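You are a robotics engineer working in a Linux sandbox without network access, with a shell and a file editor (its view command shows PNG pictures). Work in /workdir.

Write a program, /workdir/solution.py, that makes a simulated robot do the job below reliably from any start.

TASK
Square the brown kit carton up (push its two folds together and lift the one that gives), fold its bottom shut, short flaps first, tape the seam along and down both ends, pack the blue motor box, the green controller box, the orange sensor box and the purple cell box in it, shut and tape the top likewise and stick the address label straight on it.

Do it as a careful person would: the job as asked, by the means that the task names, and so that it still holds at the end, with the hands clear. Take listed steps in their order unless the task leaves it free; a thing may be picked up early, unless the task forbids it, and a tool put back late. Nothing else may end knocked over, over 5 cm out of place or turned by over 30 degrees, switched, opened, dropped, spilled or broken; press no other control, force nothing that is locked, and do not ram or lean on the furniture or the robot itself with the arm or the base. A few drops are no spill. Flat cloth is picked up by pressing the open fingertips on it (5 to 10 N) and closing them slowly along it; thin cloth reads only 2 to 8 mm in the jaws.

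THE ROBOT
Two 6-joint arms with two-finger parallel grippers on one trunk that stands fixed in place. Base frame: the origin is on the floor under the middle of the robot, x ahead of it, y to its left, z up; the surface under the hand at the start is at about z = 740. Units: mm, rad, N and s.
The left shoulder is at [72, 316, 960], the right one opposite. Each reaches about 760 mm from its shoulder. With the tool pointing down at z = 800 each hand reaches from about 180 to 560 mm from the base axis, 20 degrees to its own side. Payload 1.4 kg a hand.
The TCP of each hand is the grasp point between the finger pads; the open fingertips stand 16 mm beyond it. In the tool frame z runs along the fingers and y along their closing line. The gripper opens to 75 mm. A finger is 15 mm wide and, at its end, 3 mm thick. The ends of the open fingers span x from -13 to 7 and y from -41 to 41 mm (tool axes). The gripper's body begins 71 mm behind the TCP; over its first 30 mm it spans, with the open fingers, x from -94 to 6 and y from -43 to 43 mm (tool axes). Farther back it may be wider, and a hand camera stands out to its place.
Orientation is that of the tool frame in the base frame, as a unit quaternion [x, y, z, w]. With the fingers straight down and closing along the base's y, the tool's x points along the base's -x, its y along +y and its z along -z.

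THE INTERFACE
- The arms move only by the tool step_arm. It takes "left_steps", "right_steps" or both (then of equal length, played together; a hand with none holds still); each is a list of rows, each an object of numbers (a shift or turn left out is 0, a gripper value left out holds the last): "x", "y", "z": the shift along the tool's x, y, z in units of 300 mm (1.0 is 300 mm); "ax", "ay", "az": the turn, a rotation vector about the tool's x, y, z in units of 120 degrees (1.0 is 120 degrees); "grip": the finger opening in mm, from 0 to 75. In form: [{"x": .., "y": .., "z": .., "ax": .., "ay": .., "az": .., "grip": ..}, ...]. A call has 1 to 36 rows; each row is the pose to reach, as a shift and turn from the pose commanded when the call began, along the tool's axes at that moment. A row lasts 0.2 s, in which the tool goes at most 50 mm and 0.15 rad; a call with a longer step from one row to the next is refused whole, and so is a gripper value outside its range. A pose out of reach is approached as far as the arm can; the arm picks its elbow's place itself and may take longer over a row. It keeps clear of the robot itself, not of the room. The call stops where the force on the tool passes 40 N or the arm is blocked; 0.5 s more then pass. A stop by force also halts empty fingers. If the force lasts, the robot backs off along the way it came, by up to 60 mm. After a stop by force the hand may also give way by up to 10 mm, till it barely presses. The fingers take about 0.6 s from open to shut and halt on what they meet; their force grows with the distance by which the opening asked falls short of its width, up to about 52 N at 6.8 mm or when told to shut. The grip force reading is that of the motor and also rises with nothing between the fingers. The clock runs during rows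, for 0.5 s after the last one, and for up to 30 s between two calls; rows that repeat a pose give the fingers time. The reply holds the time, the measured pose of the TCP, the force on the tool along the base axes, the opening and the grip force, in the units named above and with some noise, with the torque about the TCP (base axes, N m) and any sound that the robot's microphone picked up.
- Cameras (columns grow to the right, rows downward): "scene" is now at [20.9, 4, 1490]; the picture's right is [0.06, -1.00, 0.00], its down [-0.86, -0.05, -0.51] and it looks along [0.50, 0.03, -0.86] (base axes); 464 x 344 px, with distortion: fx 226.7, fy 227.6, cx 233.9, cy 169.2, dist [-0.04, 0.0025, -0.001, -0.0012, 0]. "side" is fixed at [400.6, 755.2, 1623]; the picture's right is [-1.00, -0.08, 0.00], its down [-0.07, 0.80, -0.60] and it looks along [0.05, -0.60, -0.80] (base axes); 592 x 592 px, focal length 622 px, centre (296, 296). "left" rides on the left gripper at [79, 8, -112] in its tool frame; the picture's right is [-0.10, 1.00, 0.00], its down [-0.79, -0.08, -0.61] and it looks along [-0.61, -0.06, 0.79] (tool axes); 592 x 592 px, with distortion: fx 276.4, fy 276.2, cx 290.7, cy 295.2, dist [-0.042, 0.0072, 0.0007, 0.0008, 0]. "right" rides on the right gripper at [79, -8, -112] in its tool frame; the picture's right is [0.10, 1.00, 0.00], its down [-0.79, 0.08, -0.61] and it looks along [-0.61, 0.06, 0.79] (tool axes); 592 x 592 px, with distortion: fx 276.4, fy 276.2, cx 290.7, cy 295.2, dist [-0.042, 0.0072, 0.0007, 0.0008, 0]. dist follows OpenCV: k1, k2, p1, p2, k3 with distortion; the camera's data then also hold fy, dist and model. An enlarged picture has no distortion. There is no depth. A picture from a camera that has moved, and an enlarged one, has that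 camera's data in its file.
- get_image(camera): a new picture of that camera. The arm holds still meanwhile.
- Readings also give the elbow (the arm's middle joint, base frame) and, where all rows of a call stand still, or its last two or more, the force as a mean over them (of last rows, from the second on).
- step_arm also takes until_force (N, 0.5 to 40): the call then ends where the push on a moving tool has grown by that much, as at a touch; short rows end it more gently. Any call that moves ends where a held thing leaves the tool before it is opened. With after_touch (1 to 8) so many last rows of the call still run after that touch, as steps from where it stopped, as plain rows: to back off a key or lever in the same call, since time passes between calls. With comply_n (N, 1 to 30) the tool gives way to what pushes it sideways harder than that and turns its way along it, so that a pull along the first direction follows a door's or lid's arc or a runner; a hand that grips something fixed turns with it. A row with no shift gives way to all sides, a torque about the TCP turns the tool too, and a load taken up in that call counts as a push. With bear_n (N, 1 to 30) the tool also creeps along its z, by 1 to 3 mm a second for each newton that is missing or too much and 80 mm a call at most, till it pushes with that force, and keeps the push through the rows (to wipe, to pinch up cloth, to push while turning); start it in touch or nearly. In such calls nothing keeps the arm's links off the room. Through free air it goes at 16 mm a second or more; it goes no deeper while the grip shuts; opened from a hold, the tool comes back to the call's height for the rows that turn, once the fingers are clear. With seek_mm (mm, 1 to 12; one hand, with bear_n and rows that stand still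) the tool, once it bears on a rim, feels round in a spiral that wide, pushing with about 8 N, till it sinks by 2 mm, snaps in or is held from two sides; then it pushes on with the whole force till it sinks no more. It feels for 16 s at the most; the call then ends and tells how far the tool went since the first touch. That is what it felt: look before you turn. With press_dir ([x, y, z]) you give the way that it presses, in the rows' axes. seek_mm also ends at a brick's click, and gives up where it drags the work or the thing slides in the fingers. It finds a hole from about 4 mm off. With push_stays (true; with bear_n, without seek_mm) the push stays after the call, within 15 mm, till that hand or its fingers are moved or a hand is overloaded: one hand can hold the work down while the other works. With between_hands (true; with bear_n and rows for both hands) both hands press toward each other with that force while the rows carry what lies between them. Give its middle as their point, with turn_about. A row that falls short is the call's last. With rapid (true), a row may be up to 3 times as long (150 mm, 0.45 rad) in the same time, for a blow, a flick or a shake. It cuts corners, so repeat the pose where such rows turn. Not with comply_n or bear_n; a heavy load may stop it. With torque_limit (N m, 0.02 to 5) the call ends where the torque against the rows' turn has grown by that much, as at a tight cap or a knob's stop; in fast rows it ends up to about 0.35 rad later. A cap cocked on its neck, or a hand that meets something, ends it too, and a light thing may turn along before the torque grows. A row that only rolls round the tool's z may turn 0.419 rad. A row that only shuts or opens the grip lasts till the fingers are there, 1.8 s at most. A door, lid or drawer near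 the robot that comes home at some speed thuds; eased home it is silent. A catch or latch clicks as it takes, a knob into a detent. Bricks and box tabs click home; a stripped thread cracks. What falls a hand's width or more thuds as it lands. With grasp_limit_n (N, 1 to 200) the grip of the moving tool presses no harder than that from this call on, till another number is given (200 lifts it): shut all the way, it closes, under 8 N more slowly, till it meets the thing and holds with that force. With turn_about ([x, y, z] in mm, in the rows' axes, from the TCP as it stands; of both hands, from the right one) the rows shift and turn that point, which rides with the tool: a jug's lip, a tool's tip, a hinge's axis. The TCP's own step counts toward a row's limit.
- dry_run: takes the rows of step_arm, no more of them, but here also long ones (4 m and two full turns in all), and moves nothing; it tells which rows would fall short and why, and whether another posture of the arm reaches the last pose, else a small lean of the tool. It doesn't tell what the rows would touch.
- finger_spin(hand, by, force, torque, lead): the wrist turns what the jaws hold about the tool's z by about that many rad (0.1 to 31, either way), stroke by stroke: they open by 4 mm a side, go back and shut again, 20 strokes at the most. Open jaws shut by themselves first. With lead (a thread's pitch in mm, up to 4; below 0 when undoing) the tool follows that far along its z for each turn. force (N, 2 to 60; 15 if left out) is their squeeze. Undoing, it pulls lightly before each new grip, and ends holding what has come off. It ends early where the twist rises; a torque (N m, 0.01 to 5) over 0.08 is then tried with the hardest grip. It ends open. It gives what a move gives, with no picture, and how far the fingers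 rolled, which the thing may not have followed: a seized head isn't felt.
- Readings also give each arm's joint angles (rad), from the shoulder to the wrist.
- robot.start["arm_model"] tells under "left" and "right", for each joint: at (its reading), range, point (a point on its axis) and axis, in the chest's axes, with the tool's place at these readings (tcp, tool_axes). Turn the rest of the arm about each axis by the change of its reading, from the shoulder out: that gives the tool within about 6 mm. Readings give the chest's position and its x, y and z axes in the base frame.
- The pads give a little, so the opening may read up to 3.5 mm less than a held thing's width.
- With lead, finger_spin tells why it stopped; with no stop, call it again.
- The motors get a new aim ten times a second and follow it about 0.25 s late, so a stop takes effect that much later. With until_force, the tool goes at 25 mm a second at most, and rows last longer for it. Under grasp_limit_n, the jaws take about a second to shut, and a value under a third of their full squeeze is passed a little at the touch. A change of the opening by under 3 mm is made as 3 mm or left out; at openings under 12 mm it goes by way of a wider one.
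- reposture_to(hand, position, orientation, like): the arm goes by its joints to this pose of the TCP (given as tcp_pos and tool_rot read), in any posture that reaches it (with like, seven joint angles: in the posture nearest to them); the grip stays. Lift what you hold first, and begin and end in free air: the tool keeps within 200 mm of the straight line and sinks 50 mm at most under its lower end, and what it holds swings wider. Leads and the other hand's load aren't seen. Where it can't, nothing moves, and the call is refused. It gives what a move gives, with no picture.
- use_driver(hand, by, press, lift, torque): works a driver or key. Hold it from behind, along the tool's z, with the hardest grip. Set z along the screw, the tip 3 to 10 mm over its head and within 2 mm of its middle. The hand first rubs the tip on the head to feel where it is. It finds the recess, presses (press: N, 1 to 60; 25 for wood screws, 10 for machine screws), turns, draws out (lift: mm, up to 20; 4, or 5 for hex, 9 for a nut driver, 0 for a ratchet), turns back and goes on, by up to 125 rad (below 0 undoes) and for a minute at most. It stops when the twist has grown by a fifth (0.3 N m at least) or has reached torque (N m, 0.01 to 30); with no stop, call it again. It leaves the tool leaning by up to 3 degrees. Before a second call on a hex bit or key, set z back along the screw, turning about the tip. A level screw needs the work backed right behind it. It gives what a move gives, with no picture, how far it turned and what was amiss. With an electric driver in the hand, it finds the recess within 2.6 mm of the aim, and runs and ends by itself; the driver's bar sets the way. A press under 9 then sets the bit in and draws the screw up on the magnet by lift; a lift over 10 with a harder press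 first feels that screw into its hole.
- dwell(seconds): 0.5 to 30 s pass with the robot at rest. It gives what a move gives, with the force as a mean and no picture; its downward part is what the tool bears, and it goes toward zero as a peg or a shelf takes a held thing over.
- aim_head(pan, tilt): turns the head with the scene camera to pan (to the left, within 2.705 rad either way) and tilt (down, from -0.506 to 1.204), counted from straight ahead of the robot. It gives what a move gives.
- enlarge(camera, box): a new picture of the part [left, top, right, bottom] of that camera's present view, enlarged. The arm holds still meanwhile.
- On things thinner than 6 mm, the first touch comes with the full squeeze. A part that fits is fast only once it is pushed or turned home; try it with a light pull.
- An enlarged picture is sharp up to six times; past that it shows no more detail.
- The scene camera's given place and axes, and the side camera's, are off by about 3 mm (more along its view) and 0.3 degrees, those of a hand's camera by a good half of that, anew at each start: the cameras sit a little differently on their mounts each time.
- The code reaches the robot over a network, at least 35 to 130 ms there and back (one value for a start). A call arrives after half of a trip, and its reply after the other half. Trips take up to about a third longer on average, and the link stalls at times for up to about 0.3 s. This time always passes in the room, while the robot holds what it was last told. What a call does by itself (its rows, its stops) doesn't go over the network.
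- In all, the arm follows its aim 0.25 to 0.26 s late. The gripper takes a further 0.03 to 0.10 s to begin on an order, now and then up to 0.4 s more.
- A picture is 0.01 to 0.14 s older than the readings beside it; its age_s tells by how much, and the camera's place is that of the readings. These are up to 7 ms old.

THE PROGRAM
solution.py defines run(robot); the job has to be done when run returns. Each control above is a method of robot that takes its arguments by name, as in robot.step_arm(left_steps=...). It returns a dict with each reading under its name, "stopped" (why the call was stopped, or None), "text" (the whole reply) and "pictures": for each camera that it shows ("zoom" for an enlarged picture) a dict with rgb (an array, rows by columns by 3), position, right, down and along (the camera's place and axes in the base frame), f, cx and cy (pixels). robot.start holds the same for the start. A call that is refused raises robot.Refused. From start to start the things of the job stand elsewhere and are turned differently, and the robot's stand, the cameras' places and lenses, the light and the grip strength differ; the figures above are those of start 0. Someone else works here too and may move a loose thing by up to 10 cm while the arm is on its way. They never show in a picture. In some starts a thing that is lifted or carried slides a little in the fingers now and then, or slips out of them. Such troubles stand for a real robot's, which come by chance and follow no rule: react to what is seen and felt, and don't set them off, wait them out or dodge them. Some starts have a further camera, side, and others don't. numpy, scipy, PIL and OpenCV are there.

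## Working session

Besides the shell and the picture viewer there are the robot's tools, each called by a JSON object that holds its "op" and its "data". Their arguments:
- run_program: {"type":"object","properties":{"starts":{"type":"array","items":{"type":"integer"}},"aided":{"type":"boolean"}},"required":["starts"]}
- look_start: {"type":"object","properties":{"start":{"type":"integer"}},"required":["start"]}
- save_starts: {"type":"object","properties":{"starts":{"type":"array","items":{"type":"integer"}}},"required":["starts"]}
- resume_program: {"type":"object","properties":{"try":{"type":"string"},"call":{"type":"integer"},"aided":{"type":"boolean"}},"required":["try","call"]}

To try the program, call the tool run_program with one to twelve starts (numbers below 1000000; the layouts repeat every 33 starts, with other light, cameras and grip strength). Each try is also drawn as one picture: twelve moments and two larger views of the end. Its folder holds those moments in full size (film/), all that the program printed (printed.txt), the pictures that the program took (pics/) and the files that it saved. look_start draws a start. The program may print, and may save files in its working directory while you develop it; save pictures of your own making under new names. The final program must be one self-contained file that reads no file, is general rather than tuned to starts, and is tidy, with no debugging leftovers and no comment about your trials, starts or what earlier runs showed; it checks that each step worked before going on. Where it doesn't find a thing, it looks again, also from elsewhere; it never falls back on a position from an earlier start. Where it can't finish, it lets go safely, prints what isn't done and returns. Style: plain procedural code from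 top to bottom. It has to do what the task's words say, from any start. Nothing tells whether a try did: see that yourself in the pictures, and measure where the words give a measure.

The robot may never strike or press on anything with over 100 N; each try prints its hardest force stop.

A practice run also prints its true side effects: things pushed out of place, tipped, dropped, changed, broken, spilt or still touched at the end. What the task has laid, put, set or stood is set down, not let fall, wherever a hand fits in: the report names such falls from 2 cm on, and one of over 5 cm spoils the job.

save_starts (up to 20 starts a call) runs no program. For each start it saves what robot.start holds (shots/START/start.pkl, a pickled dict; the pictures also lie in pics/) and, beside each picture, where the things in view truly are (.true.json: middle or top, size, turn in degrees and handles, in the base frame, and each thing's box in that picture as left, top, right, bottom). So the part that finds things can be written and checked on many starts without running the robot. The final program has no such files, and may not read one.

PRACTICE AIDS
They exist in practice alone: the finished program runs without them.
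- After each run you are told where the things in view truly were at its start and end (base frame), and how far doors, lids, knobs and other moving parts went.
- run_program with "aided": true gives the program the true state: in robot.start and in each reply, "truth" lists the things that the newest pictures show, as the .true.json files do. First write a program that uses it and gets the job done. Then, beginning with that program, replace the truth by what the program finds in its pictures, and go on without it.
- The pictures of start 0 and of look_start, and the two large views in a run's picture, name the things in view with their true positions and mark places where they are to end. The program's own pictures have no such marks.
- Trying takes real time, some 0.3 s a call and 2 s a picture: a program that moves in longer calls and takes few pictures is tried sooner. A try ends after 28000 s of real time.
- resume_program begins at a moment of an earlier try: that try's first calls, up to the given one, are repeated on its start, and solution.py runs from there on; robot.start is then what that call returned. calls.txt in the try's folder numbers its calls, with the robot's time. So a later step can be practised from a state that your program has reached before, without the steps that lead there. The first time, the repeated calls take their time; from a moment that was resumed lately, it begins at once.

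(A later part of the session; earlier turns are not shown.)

View /workdir/v/a.png

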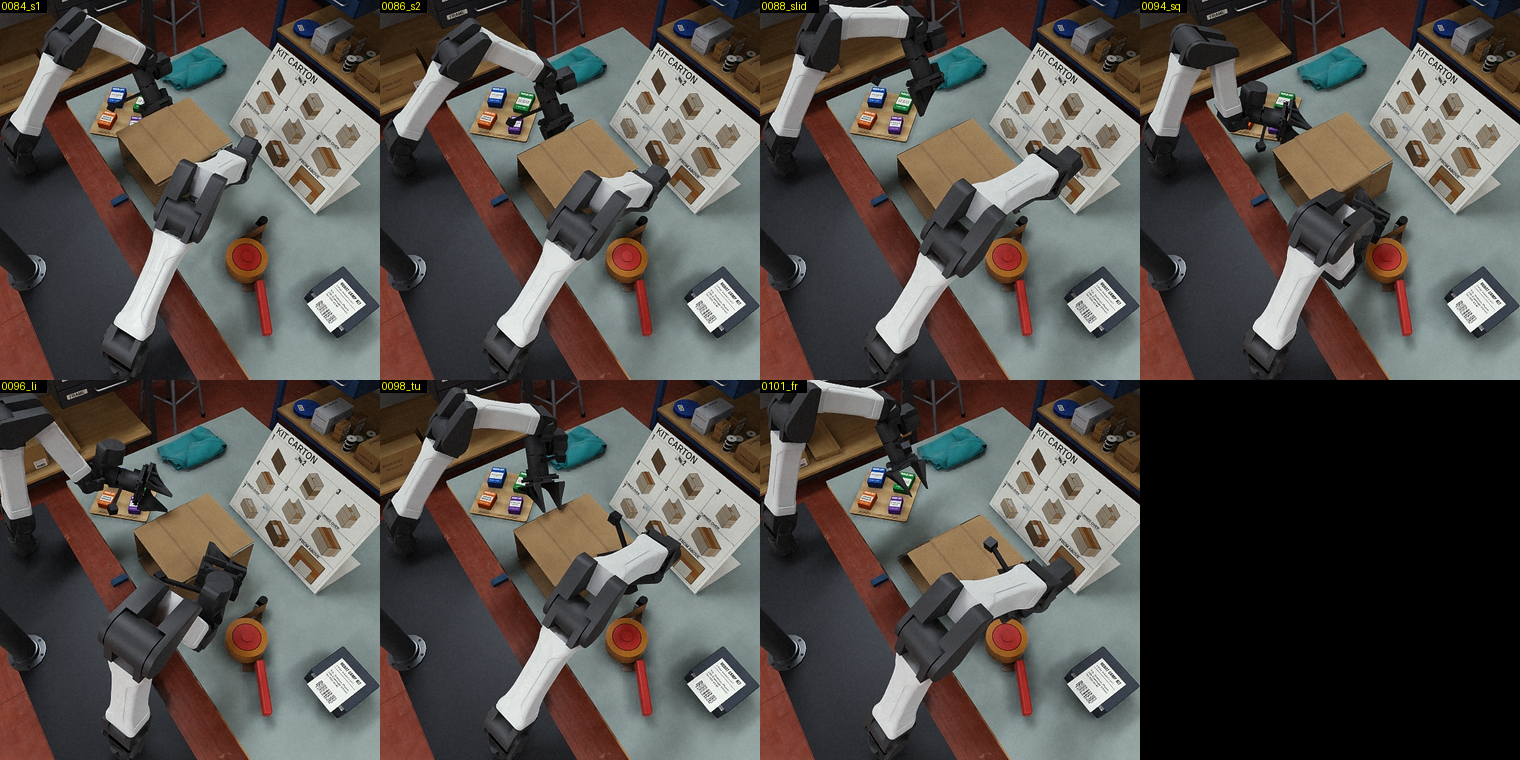

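```bash
cd /workdir; ls; ls exp src runs | head -100; cat src/base.py
```

```text
a1.py
a10.py
a11.py
a2.py
a3.py
a4.py
a5.py
a6.py
a7.py
a8.py
a9.py
exp
lib.py
mk.py
pics
runs
sheet.py
shots
solution.py
src
start0
tab.py
tm.py
v
exp:
c1.py
c2.py
common.py
e1.py
e2.py
e2b.py
e3.py
e4.py
e5.py
e6.py
e7.py
e8.py
e9.py
f1.py
g1.py
g2.py
g3.py
g4.py
h1.py

runs:
003_start0
004_start0
005_start0
006_start12
007_start12
008_start111
008_start12
008_start45
008_start78
009_start12
009_start45
010_start45
011_start45
012_start45
013_start45
014_start34
014_start45
014_start70
015_start34
015_start45
016_start45
017_start45
018_start45
019_start45
020_start45
021_start45
022_start45
023_start45
024_start45
025_start45
026_start45
027_start45
028_start45
029_start45
030_start45

src:
ORDER
base.py
cal.py
dev.py
see.py
import itertools
import math
import numpy as np
import cv2
from scipy.spatial.transform import Rotation

HANDS = ("left", "right")
SIDE = {"left": 1.0, "right": -1.0}
TABLE = 740.0
X, Y, Z = np.eye(3)
S = {}


class Trouble(Exception):
    """A step that cannot be finished."""


# ---------------------------------------------------------------- geometry

def vec(*a):
    return np.array(a, float)


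def unit(v):
    v = np.asarray(v, float)
    return v / np.linalg.norm(v)


def spin(w):
    """The rotation by a rotation vector in rad."""
    return cv2.Rodrigues(np.asarray(w, float))[0]


def rot(axis, deg):
    return spin(unit(axis) * math.radians(deg))


def rotvec(R):
    return Rotation.from_matrix(R).as_rotvec()


def pose(p, R=np.eye(3)):
    T = np.eye(4)
    T[:3, :3] = R
    T[:3, 3] = p
    return T


def inv(T):
    return pose(-T[:3, :3].T @ T[:3, 3], T[:3, :3].T)


def at(T, p):
    return np.asarray(p, float) @ T[:3, :3].T + T[:3, 3]


def nudge(x):
    """A small change of pose from three shifts in mm and three turns in degrees."""
    return pose(x[:3], spin(np.radians(x[3:6])))


def shifted(T, d):
    return pose(T[:3, 3] + np.asarray(d, float), T[:3, :3])


def turned(T, point, axis, deg):
    R = rot(axis, deg)
    return pose(point + R @ (T[:3, 3] - point), R @ T[:3, :3])


def tool_axes(z, x):
    """Tool orientation with the fingers along z and the hand camera toward x."""
    z = unit(z)
    y = unit(np.cross(z, x))
    return np.column_stack([np.cross(y, z), y, z])


def blend(A, B, t):
    w = rotvec(A[:3, :3].T @ B[:3, :3])
    return pose(A[:3, 3] + t * (B[:3, 3] - A[:3, 3]), A[:3, :3] @ spin(w * t))


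def gap(A, B):
    return np.linalg.norm(A[:3, 3] - B[:3, 3]), np.linalg.norm(rotvec(A[:3, :3].T @ B[:3, :3]))


# ---------------------------------------------------------------- kinematics

LOW = vec(-2.583, -1.536, 0.035, -1.536, 0.035, -2.059)
HIGH = vec(3.019, 2.059, 3.054, 1.536, 3.107, 2.059)
WRIST = vec(-44.0, 0.0, -166.3)
UPPER, FORE, FORE_BEND, NECK = 264.0, math.hypot(60, 245), math.atan2(60, 245), 74.0
TIP = vec(-3.0, 0.0, 16.0)
STIFF = vec(80, 80, 80, 10, 11, 10)
FLEX = np.radians([0.06, 0.06, 0.06, 0.5, 0.5, 0.5])


def chain(hand, q):
    """Points and axes of the six joints, and the tool pose, for joint angles q."""
    s = SIDE[hand]
    points = np.array([[60, 0, 919], [80, 0, 960], [80, 0, 1224], [20, 0, 1469], [20, 0, 1543], [20, 0, 1543.0]])
    points[:, 1] = 300 * s
    axes = np.array([-s * Z, Y, Y, Y, -s * X, Y])
    T = pose([64, 133.7 * s, 1543], np.column_stack([X, s * Z, -s * Y]))
    for i in range(5, -1, -1):
        R = spin(axes[i] * q[i])
        points[i + 1:] = (points[i + 1:] - points[i]) @ R.T + points[i]
        axes[i + 1:] = axes[i + 1:] @ R.T
        T = pose(R @ (T[:3, 3] - points[i]) + points[i], R @ T[:3, :3])
    return points, axes, T


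def joints_for(hand, T):
    """Joint angles for a tool pose and their least distance from a limit in rad (below 0: out of reach)."""
    s = SIDE[hand]
    w = at(T, WRIST) - vec(60, 300 * s, 960)
    swing = math.atan2(w[1], w[0])
    c, n = math.cos(swing), math.sin(swing)
    R = np.array([[c, n, 0], [-n, c, 0], [0, 0, 1]]) @ T[:3, :3]
    z = R[:, 2]
    q5 = math.acos(max(-1, min(1, -s * z[1])))
    pitch = math.atan2(z[0], z[2])
    if pitch < -1.0:
        pitch += 2 * math.pi
    out = math.hypot(w[0], w[1]) - 20 - NECK * math.sin(pitch)
    up = w[2] - NECK * math.cos(pitch)
    d = math.hypot(out, up)
    bend = math.acos(max(-1, min(1, (d * d - UPPER ** 2 - FORE ** 2) / (2 * UPPER * FORE))))
    q2 = math.atan2(out, up) - math.atan2(FORE * math.sin(bend), UPPER + FORE * math.cos(bend))
    q3 = bend + FORE_BEND
    ref = vec(math.cos(pitch), 0, -math.sin(pitch))
    q6 = math.atan2(-s * np.cross(ref, R[:, 0]) @ z, ref @ R[:, 0])
    q = vec(-s * swing, q2, q3, pitch - q2 - q3, q5, q6)
    margin = min((q - LOW).min(), (HIGH - q).min(), (UPPER + FORE - d) / 150)
    return q, margin


def weight_torque(hand, q):
    """What the arm's own weight does to each joint, in N m."""
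    points, axes, T = chain(hand, q)
    centres = np.vstack([points[1], (points[1:4] + points[2:5]) / 2, points[4], at(T, [-27, 0, -101])])
    weights = vec(0, 13.7, 9.8, 4.4, 3.9, 7.2)
    total = np.cumsum(weights[::-1])[::-1]
    levers = np.cumsum((centres * weights[:, None])[::-1], 0)[::-1] - total[:, None] * points
    return (axes[:, 1] * levers[:, 0] - axes[:, 0] * levers[:, 1]) / 1000


def true_pose(hand, q, error=None):
    """Where the tool truly is at motor angles q; error holds the joints' zero errors and the arm's base error."""
    error = S["error"][hand] if error is None else error
    base = pose([60, 300 * SIDE[hand], 920])
    T = chain(hand, q + np.radians(error[:6]) + FLEX * weight_torque(hand, q))[2]
    return base @ nudge(error[6:12]) @ inv(base) @ T


def motor_joints(hand, T):
    """Motor angles that put the tool truly at T, and their least distance from a limit."""
    error = S["error"][hand]
    base = pose([60, 300 * SIDE[hand], 920])
    q, margin = joints_for(hand, base @ inv(nudge(error[6:12])) @ inv(base) @ T)
    q = q - np.radians(error[:6]) - FLEX * weight_torque(hand, q)
    straight = 1 - math.cos(max(0.0, q[2] - FORE_BEND) / 2)
    return q, min(margin, (q - LOW).min(), (HIGH - q).min(), straight * 3.4)


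def reach_margin(hand, poses):
    return min(motor_joints(hand, T)[1] for T in poses)


def joint_path(hand, A, B):
    """Poses from A to B along which the joints turn evenly."""
    a, b = motor_joints(hand, A)[0], motor_joints(hand, B)[0]
    n = max(1, math.ceil(np.abs(b - a).max() / 0.3))
    return [true_pose(hand, a + (b - a) * i / n) for i in range(1, n)] + [B]


def tip_pose(point, R, tip=TIP):
    return pose(np.asarray(point, float) - R @ tip, R)


def give(hand, q, push, point):
    """How far each joint has to be wound up for the tool to exert push (N) at one of its points."""
    points, axes, T = chain(hand, q)
    return (axes * np.cross(at(T, point) - points, np.asarray(push, float))).sum(1) / 1000 * (1 / STIFF + FLEX)


def pressing(hand, T, push, point=TIP):
    """The pose to command so that the soft arm rests at T while it exerts push (N) at a point of the tool."""
    q = motor_joints(hand, T)[0]
    return true_pose(hand, q + give(hand, q, push, point))


def carrying(hand, q):
    """Motor angles that make up for the weight of what the hand holds."""
    weight, point = S["load"].get(hand, (0.0, TIP))
    return q + give(hand, q, weight * Z, point) if weight else q


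# ---------------------------------------------------------------- moving

def begin(robot):
    S["robot"] = robot
    S["reply"] = robot.start
    S["error"] = {h: np.zeros(12) for h in HANDS}
    S["load"] = {}
    S["sent"] = {h: read_pose(h) for h in HANDS}
    S["aim"] = {h: where(h) for h in HANDS}


def read_pose(hand):
    r = S["reply"]
    return pose(r[hand + "_tcp_pos"], Rotation.from_quat(r[hand + "_tool_rot"]).as_matrix())


def under_load(hand, q):
    """Motor angles q with the give of the links under what the hand is pressing on."""
    return q - FLEX * STIFF * (joints_for(hand, S["sent"][hand])[0] - q)


def where(hand):
    return true_pose(hand, under_load(hand, joints_for(hand, read_pose(hand))[0]))


def force(hand):
    return np.array(S["reply"][hand + "_wrist_force"], float)


def width(hand):
    return S["reply"][hand + "_width"]


def call(name, **args):
    r = getattr(S["robot"], name)(**args)
    if "left_tcp_pos" in r:
        S["reply"] = r
    return r


def row_for(start, T, grip):
    D = inv(start) @ T
    row = dict(zip(("x", "y", "z"), map(float, D[:3, 3] / 300)))
    row.update(zip(("ax", "ay", "az"), map(float, rotvec(D[:3, :3]) / math.radians(120))))
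    if grip is not None:
        row["grip"] = float(grip)
    return row


def move(paths, speed=200.0, turn=0.68, grips=None, hold=0, **options):
    """Takes the hands through their lists of poses together; tells why it stopped early, or None."""
    paths = {h: ([p] if isinstance(p, np.ndarray) and p.ndim == 2 else list(p)) for h, p in paths.items()}
    grips = grips or {}
    for h in grips:
        paths.setdefault(h, [S["aim"][h]])
    last = {h: S["aim"][h] for h in paths}
    aims = []
    for k in range(max(len(p) for p in paths.values())):
        goal = {h: p[min(k, len(p) - 1)] for h, p in paths.items()}
        gaps = [gap(last[h], goal[h]) for h in paths]
        n = max(1, math.ceil(max(max(d / speed, a / turn) for d, a in gaps) / 0.2 - 1e-6))
        aims += [{h: blend(last[h], goal[h], (i + 1) / n) for h in paths} for i in range(n)]
        last = goal
    aims += [last] * hold
    if speed > 225 or turn > 0.7:
        options["rapid"] = True
    rows = []
    for aim in aims:
        solved = {h: motor_joints(h, T) for h, T in aim.items()}
        for h, (q, margin) in solved.items():
            if margin < 0:
                raise Trouble(f"the {h} hand can't reach {aim[h][:3, 3].round()} with joints {np.degrees(q).round()}")
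        rows.append({h: chain(h, carrying(h, q))[2] for h, (q, margin) in solved.items()})
    first = 0
    while first < len(rows):
        end = first + 1
        while end < min(len(rows), first + 36) and all(gap(S["sent"][h], T)[1] < 2.0 for h, T in rows[end].items()):
            end += 1
        steps = {h + "_steps": [row_for(S["sent"][h], row[h], grips.get(h)) for row in rows[first:end]] for h in paths}
        reply = call("step_arm", **steps, **options)
        if reply["stopped"] or "as far as the arm can" in reply["text"]:
            for h in paths:
                S["sent"][h] = read_pose(h)
                S["aim"][h] = where(h)
            return reply["stopped"] or "out of reach"
        S["sent"].update(rows[end - 1])
        S["aim"].update(aims[end - 1])
        first = end
    return None


def travel(goals, **options):
    """A quick move through free air, by the joints."""
    return move({h: joint_path(h, S["aim"][h], T) for h, T in goals.items()}, speed=350, turn=1.2, **options)


def settle(goals, within=1.5, tries=2):
    """Makes up for the joints' friction till the fingertips are at their goals."""
    for _ in range(tries):
        off = {h: at(T, TIP) - at(where(h), TIP) for h, T in goals.items()}
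        paths = {h: shifted(S["aim"][h], d * min(1.0, 8 / np.linalg.norm(d))) for h, d in off.items() if np.linalg.norm(d) > within}
        if not paths:
            return
        move(paths)
```

```bash
cd /workdir; cat src/see.py; cat src/cal.py
```

```text
# ---------------------------------------------------------------- cameras

def camera_pose(pic):
    R = np.column_stack([pic["right"], pic["down"], pic["along"]])
    return pose(pic["position"], Rotation.from_matrix(R).as_matrix())


def picture(camera, points=None):
    """A new picture with its camera's true pose under "C"; with points, an enlargement round them."""
    if points is None:
        pic = dict(call("get_image", camera=camera)["pictures"][camera])
    else:
        whole = S["lens"][camera]
        C = where(camera) @ S["mount"][camera] if camera in HANDS else whole["C"]
        px = project(whole, C, points)
        h, w = whole["rgb"].shape[:2]
        middle, half = (px.min(0) + px.max(0)) / 2, min(0.5, max(1 / 12, (np.ptp(px, axis=0) / (w, h)).max() / 2)) * vec(w, h)
        middle = np.clip(middle, half, (w, h) - half)
        box = [int(round(v)) for v in (*(middle - half), *(middle + half))]
        pic = dict(call("enlarge", camera=camera, box=box)["pictures"]["zoom"])
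    if camera in HANDS:
        pic["q"] = under_load(camera, joints_for(camera, camera_pose(pic) @ inv(S["given mount"][camera]))[0])
        pic["C"] = true_pose(camera, pic["q"]) @ S["mount"][camera]
    else:
        pic["C"] = camera_pose(pic) @ S["mount"][camera]
    if points is None:
        S["lens"][camera] = pic
    return pic


def project(pic, C, points):
    """Pixels of base-frame points in a picture taken from camera pose C."""
    p = (np.asarray(points, float) - C[:3, 3]) @ C[:3, :3]
    depth = np.maximum(p[..., 2], 1.0)
    a, b = np.clip(p[..., 0] / depth, -2, 2), np.clip(p[..., 1] / depth, -2, 2)
    k1, k2, p1, p2, k3 = pic.get("dist", np.zeros(5))
    r = a * a + b * b
    a, b = a * k + 2 * p1 * a * b + p2 * (r + 2 * a * a), b * k + p1 * (r + 2 * b * b) + 2 * p2 * a * b
    return np.stack([pic["cx"] - 0.5 + pic["f"] * a, pic["cy"] - 0.5 + pic.get("fy", pic["f"]) * b], -1)


def rays(pic, C, pixels):
    K = np.array([[pic["f"], 0, pic["cx"] - 0.5], [0, pic.get("fy", pic["f"]), pic["cy"] - 0.5], [0, 0, 1]])
    p = cv2.undistortPoints(np.asarray(pixels, float).reshape(-1, 1, 2), K, np.asarray(pic.get("dist", np.zeros(5)), float))[:, 0]
    return np.column_stack([p, np.ones(len(p))]) @ C[:3, :3].T


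def on_plane(pic, C, pixels, height):
    d = rays(pic, C, pixels)
    return C[:3, 3] + d * ((height - C[2, 3]) / np.minimum(d[:, 2], -1e-3))[:, None]


def plan_view(pic, image, height, area, step=2.0):
    """An image of a picture laid out on a level plane: rows go along x, columns along y."""
    x, y = np.meshgrid(np.arange(area[0], area[1], step), np.arange(area[2], area[3], step), indexing="ij")
    px = project(pic, pic["C"], np.stack([x, y, np.full_like(x, height)], -1)).astype(np.float32)
    return cv2.remap(np.asarray(image, np.float32), px[..., 0], px[..., 1], cv2.INTER_LINEAR)


def find_rectangle(pic, likeness, height, size, yaws, area, step=2.0, rim=8.0):
    """The best place and turn for a level rectangle that is alike inside and unlike round it, and its score."""
    view = plan_view(pic, likeness, height, area, step)
    n = int((np.hypot(*size) / 2 + 2 * rim) / step)
    x, y = np.meshgrid(np.arange(-n, n + 1) * step, np.arange(-n, n + 1) * step, indexing="ij")
    best = None, -1.0
    for yaw in yaws:
        c, s = math.cos(math.radians(yaw)), math.sin(math.radians(yaw))
        out = np.maximum(np.abs(c * x + s * y) - size[0] / 2, np.abs(c * y - s * x) - size[1] / 2)
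        inside, ring = np.clip(0.5 - out / step, 0, 1), np.clip(0.5 - (out - rim) / step, 0, 1)
        ring = ring - inside
        score = cv2.filter2D(view, -1, inside / inside.sum() - 0.5 * ring / ring.sum(), borderType=cv2.BORDER_CONSTANT)
        i, j = np.unravel_index(score.argmax(), score.shape)
        if score[i, j] > best[1]:
            best = pose([area[0] + i * step, area[2] + j * step, height], rot(Z, yaw)), float(score[i, j])
    return best


# ---------------------------------------------------------------- fitting models to pictures

CORNERS = np.array([[a, b, c] for a in (-1, 1) for b in (-1, 1) for c in (-1, 1)], float)


def brownness(pic):
    if "brown" not in pic:
        rgb = cv2.GaussianBlur(np.asarray(pic["rgb"], np.float32), (0, 0), 0.7)
        pic["light"] = rgb.sum(2)
        pic["brown"] = (rgb[..., 1] - rgb[..., 2]) / (pic["light"] + 40)
    return pic["brown"]


def sample(image, pixels):
    p = np.asarray(pixels, np.float32)
    return cv2.remap(image, p[..., 0], p[..., 1], cv2.INTER_LINEAR, borderMode=cv2.BORDER_REPLICATE)


def outline(pic, C, blocks, spacing=6.0):
    """Points on the outline of some blocks (pose, half size): block, place in it, pixel, outward normal."""
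    h, w = pic["rgb"].shape[:2]
    mask = np.zeros((2 * h, 2 * w), np.uint8)
    which, local, ahead, middle = [], [], [], []
    for k, (T, half) in enumerate(blocks):
        corners = CORNERS * half
        if ((at(T, corners) - C[:3, 3]) @ C[:3, 2]).min() < 30:
            continue
        px = project(pic, C, at(T, corners))
        hull = cv2.convexHull(px.astype(np.float32), returnPoints=False)[:, 0]
        rim = []
        for a, b in zip(hull, np.roll(hull, -1)):
            n = int(min(200, np.linalg.norm(px[a] - px[b]) / spacing))
            rim.append(corners[a] + np.linspace(0, 1, 6)[:, None] * (corners[b] - corners[a]))
            if n:
                p = corners[a] + ((np.arange(n) + 0.5) / n)[:, None] * (corners[b] - corners[a])
                which += [k] * n
                local.append(p)
                ahead.append(at(T, p + unit(corners[b] - corners[a])))
                middle += [px.mean(0)] * n
        cv2.fillPoly(mask, [np.int32((project(pic, C, at(T, np.vstack(rim))) * 2 + 0.5) * 8)], 1, shift=3)
    if not which:
        return np.zeros(0, int), np.zeros((0, 3)), np.zeros((0, 2)), np.zeros((0, 2))
    which, local = np.array(which), np.vstack(local)
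    px = project(pic, C, place(blocks, which, local))
    along = project(pic, C, np.vstack(ahead)) - px
    normal = along[:, ::-1] * (1, -1) / (np.linalg.norm(along, axis=1, keepdims=True) + 1e-9)
    normal *= np.sign(((px - np.array(middle)) * normal).sum(1, keepdims=True))
    keep = (px > 3).all(1) & (px < (w - 4, h - 4)).all(1)
    for d in (1.2, 4, 8):
        probe = np.clip(np.int32((px + d * normal) * 2 + 1), 0, (2 * w - 1, 2 * h - 1))
        keep &= mask[probe[:, 1], probe[:, 0]] == 0
    return which[keep], local[keep], px[keep], normal[keep]


def place(blocks, which, local):
    T = np.array([b[0] for b in blocks])[which]
    return np.einsum("nij,nj->ni", T[:, :3, :3], local) + T[:, :3, 3]


def brown_edges(pic, px, normal, reach):
    """How far along each normal the brown card ends, and whether that edge was seen."""
    steps = np.arange(-reach - 5, reach + 5.01, 0.5)
    line = px[:, None] + steps[None, :, None] * normal[:, None]
    brown, light = sample(brownness(pic), line), sample(pic["light"], line)
    drop = brown[:, 7:-13] - brown[:, 13:-7]
    drop = np.where((light[:, 20:] > 0.5 * light[:, :-20]) & (brown[:, :-20] - brown[:, 20:] > 0.04), drop, 0)
    s = steps[10:-10]
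    best = (drop * np.exp(-0.5 * (s / reach) ** 2)).argmax(1)
    near = np.abs(s[None] - s[best][:, None]) <= 1.5
    weight = np.where(near, np.maximum(drop - 0.6 * drop[np.arange(len(px)), best][:, None], 0), 0) + 1e-9 * near
    return (weight * s).sum(1) / weight.sum(1), drop[np.arange(len(px)), best] > 0.025


def fit(pics, build, x, sigma, reaches, guess=None, edges=brown_edges):
    """Fits numbers x, each good to about sigma, so that the blocks that build(x) gives with the camera poses
    lie on the edges in the pictures. Gives x, and for each picture how many outline points agree of how many."""
    start, x, sigma = np.array(x, float), np.array(x if guess is None else guess, float), np.array(sigma, float)
    for reach in reaches:
        cameras, blocks = build(x)
        found = []
        for pic, C in zip(pics, cameras):
            which, local, px, normal = outline(pic, C, blocks)
            shift, seen = edges(pic, px, normal, reach) if len(px) else (np.zeros(0), np.zeros(0, bool))
            found.append((which[seen], local[seen], (px + shift[:, None] * normal)[seen], normal[seen], len(px)))

        def misses(x):
            cameras, blocks = build(x)
            return np.concatenate([((project(pic, C, place(blocks, f[0], f[1])) - f[2]) * f[3]).sum(1)
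                                   for pic, C, f in zip(pics, cameras, found)])

        r = misses(x)
        J = np.column_stack([(misses(x + d) - r) / 0.01 for d in np.diag(sigma) * 0.01])
        step = np.zeros(len(x))
        for scale in (reach / 2, reach / 3, reach / 4, reach / 5):
            weight = 0.3 / max(1.0, reach / 6) ** 2 / (1 + ((r + J @ step) / max(scale, 0.6)) ** 2)
            step = -np.linalg.solve(J.T @ (J * weight[:, None]) + np.eye(len(x)), J.T @ (weight * r) + (x - start) / sigma)
        x = x + step * sigma
    parts = np.split(np.abs(misses(x)), np.cumsum([len(f[0]) for f in found])[:-1])
    return x, [(int((p < 1.5).sum()), f[4]) for p, f in zip(parts, found)]


# ---------------------------------------------------------------- the carton

CARD, LONG, SHORT, HIGH_WALL = 3.5, 220.0, 150.0, 101.0
WALLS = ("front", "right", "back", "left")


def panels(T, angle, flaps=None):
    """The carton's twelve panels. T lies under the middle of its front wall, x along it, z into the carton;
    angle is that between the walls; flaps holds the angle by which each (wall, end) is folded in."""
    hinge = T @ pose([-LONG / 2, 0, CARD])
    blocks = {}
    for wall, length, turn in zip(WALLS, (LONG, SHORT) * 2, (angle, 180 - angle) * 2):
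        middle = hinge @ pose([length / 2, 0, -CARD / 2])
        blocks[wall] = middle, vec(length / 2, HIGH_WALL / 2, CARD / 2)
        inset, reach = (0.0, 77.0) if length == LONG else (CARD, 69.0)
        for end in (-1, 1):
            crease = middle @ pose([0, end * (HIGH_WALL / 2 - inset), 0], rot(X, end * (flaps or {}).get((wall, end), 0.0)))
            blocks[wall, end] = crease @ pose([0, end * (inset + reach / 2), 0]), vec(length / 2 - 3, reach / 2, CARD / 2)
        hinge = hinge @ pose([length, 0, 0], rot(Y, -turn))
    return blocks


# ---------------------------------------------------------------- learning where the hands truly are

PARK = {h: pose([230, 440 * SIDE[h], 960], tool_axes(-Z, -X)) for h in HANDS}


def on_table(x):
    return pose([x[0], x[1], TABLE], rot(Z, x[2]))


def table_numbers(T):
    return vec(T[0, 3], T[1, 3], math.degrees(math.atan2(T[1, 0], T[0, 0])))


def find_flat_carton():
    """The pose of the flat carton, and the picture that shows it."""
    for pan, tilt in ((0.0, 1.04), (0.2, 0.95), (-0.2, 1.15)):
        call("aim_head", pan=pan, tilt=tilt)
        pic = picture("scene")
        brown = np.clip((brownness(pic) - 0.04) / 0.04, 0, 1)
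        T, score = find_rectangle(pic, brown, TABLE + 9, (370, 250), range(-135, -44, 3), (150, 800, -450, 450), 4.0, 12.0)
        if score < 0.6:
            continue
        pic = picture("scene", at(T, CORNERS * (215, 160, 0)))
        x, agree = fit([pic], lambda x: ([pic["C"]], list(panels(on_table(x), 2).values())),
                       table_numbers(T @ pose([-75, 0, 0])), (15, 15, 4), (14, 8, 5, 3))
        if agree[0][0] > 0.3 * agree[0][1]:
            return on_table(x), pic
    raise Trouble("I can't find the flat carton")


def viewpoints(hand, target, count):
    """Poses in widely different postures from which the hand's camera sees a point."""
    s, choices = SIDE[hand], []
    for x, y, z, roll in itertools.product((220, 300, 380, 460), (150, 230, 310), (960, 1030), range(0, 360, 20)):
        eye = vec(x, s * y, z)
        R = tool_axes(target - eye, rot(Z, roll) @ X) @ rot(Y, 25)
        T = pose(eye - R @ vec(79, 0, -112), R)
        q, margin = motor_joints(hand, T)
        body = at(T, [[0, 41, 16], [0, -41, 16], [100, 0, -112], [-94, 0, -90], WRIST])
        clear = body[:, 2].min() > 845 and (s * body[:, 1]).min() > 35 and 185 < body[:, 0].min() and body[:, 0].max() < 570
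        if margin > 0.15 and q[1] > 0.1 and q[2] < 2.3 and clear and np.linalg.norm(target - eye) < 450:
            choices.append((q * (1, 1, 1, 1, 1.5, 0.6), T))
    if len(choices) < count:
        raise Trouble("the carton is out of the hands' sight")
    chosen = [min(choices, key=lambda c: c[0][5])]
    while len(chosen) < count:
        chosen.append(max(choices, key=lambda c: min(np.linalg.norm(c[0] - d[0]) for d in chosen)))
    return [T for _, T in sorted(chosen, key=lambda c: c[0][5])]


def fingertip_pixel(light, guess):
    u, v = np.int32(np.round(guess))
    big = cv2.resize(light[v - 16:v + 24, u - 16:u + 16], None, fx=4, fy=4, interpolation=cv2.INTER_CUBIC)
    dark, bright = np.percentile(big[-24:], 15), np.median(big[:40])
    parts = cv2.connectedComponents(np.uint8(big < (dark + bright) / 2))[1]
    rows, columns = np.nonzero(parts == np.bincount(parts[-1], parts[-1] > 0).argmax())
    if bright < 1.5 * dark + 20 or rows.min() < 4:
        return guess
    return vec(u - 16.4 + columns[rows < rows.min() + 6].mean() / 4, v - 16.5 + rows.min() / 4)


def camera_mount(hand, pics):
    """Where the camera sits on the hand, from where it sees the open fingertips."""
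    M, tips = S["given mount"][hand], np.array([[6.2, -39.15, 16], [6.2, 39.15, 16]])
    light = np.sort([np.asarray(p["rgb"], np.float32).sum(2) for p in pics], 0)[-2]
    guess = project(pics[0], M, tips)
    seen = np.array([fingertip_pixel(light, g) for g in guess])
    J = np.column_stack([(project(pics[0], shifted(M, d), tips) - guess).ravel() for d in np.eye(3)])
    return shifted(M, np.linalg.solve(J.T @ J + np.eye(3) * 0.05, J.T @ (seen - guess).ravel()))


def solve_errors(carton, scene, pics):
    """Fits the arms' errors, the head camera's error and the carton's place to the pictures of the carton."""
    mounts = {h: camera_mount(h, pics[h]) for h in HANDS}
    arm = [1.0, 1.5, 1.5, 3.5, 2.5, 3.5, 10, 10, 7, 0.4, 0.4, 0.05] + [0.7] * 3 + [0.17] * 3

    def mount(hand, x):
        return pose(TIP) @ nudge(x[12:18]) @ pose(-TIP) @ mounts[hand]

    def cameras(hand, x):
        return [true_pose(hand, p["q"], x[:12]) @ mount(hand, x) for p in pics[hand]]

    flat = list(panels(carton, 2).values())
    first = [fit(pics[h], lambda x: (cameras(h, x), flat), np.zeros(18), arm, (40, 30, 20, 12, 8))[0] for h in HANDS]
    x, agree = fit([scene] + pics["left"] + pics["right"],
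                   lambda x: ([scene["C"] @ nudge(x[3:9])] + cameras("left", x[9:27]) + cameras("right", x[27:]),
                              list(panels(on_table(x), 2).values())),
                   np.r_[table_numbers(carton), np.zeros(42)], [8, 8, 2, 3, 3, 6, 0.3, 0.3, 0.3] + arm * 2, (6, 4, 3, 3),
                   np.r_[table_numbers(carton), np.zeros(6), first[0], first[1]])
    good = np.array([a > 0.3 * n for a, n in agree[1:]])
    if min(part.mean() for part in np.split(good, 2)) < 0.7:
        return None
    S["mount"]["scene"] = S["mount"]["scene"] @ nudge(x[3:9])
    S["lens"]["scene"]["C"] = camera_pose(S["lens"]["scene"]) @ S["mount"]["scene"]
    for h, part in zip(HANDS, (x[9:27], x[27:])):
        S["error"][h], S["mount"][h] = part[:12], mount(h, part)
        S["aim"][h] = true_pose(h, joints_for(h, S["sent"][h])[0])
    return on_table(x)


def calibrate():
    """Looks at the flat carton with every camera; gives the carton's pose."""
    start = S["robot"].start["pictures"]
    S["given mount"] = {h: inv(read_pose(h)) @ camera_pose(start[h]) for h in HANDS}
    S["mount"] = dict(S["given mount"], scene=np.eye(4))
    S["lens"] = {h: start[h] for h in HANDS}
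    for _ in range(3):
        travel(PARK, grips={h: 75 for h in HANDS})
        carton, scene = find_flat_carton()
        views = {h: viewpoints(h, at(carton, [75, 0, 0]), 5) for h in HANDS}
        pics = {h: [] for h in HANDS}
        for k in range(5):
            travel({h: views[h][k] for h in HANDS}, hold=2)
            for h in HANDS:
                pics[h].append(picture(h))
        note("calibration", (carton, scene, pics))
        carton = solve_errors(carton, scene, pics)
        if carton is not None:
            return carton
    raise Trouble("the hands' cameras don't agree on where the carton is")
```

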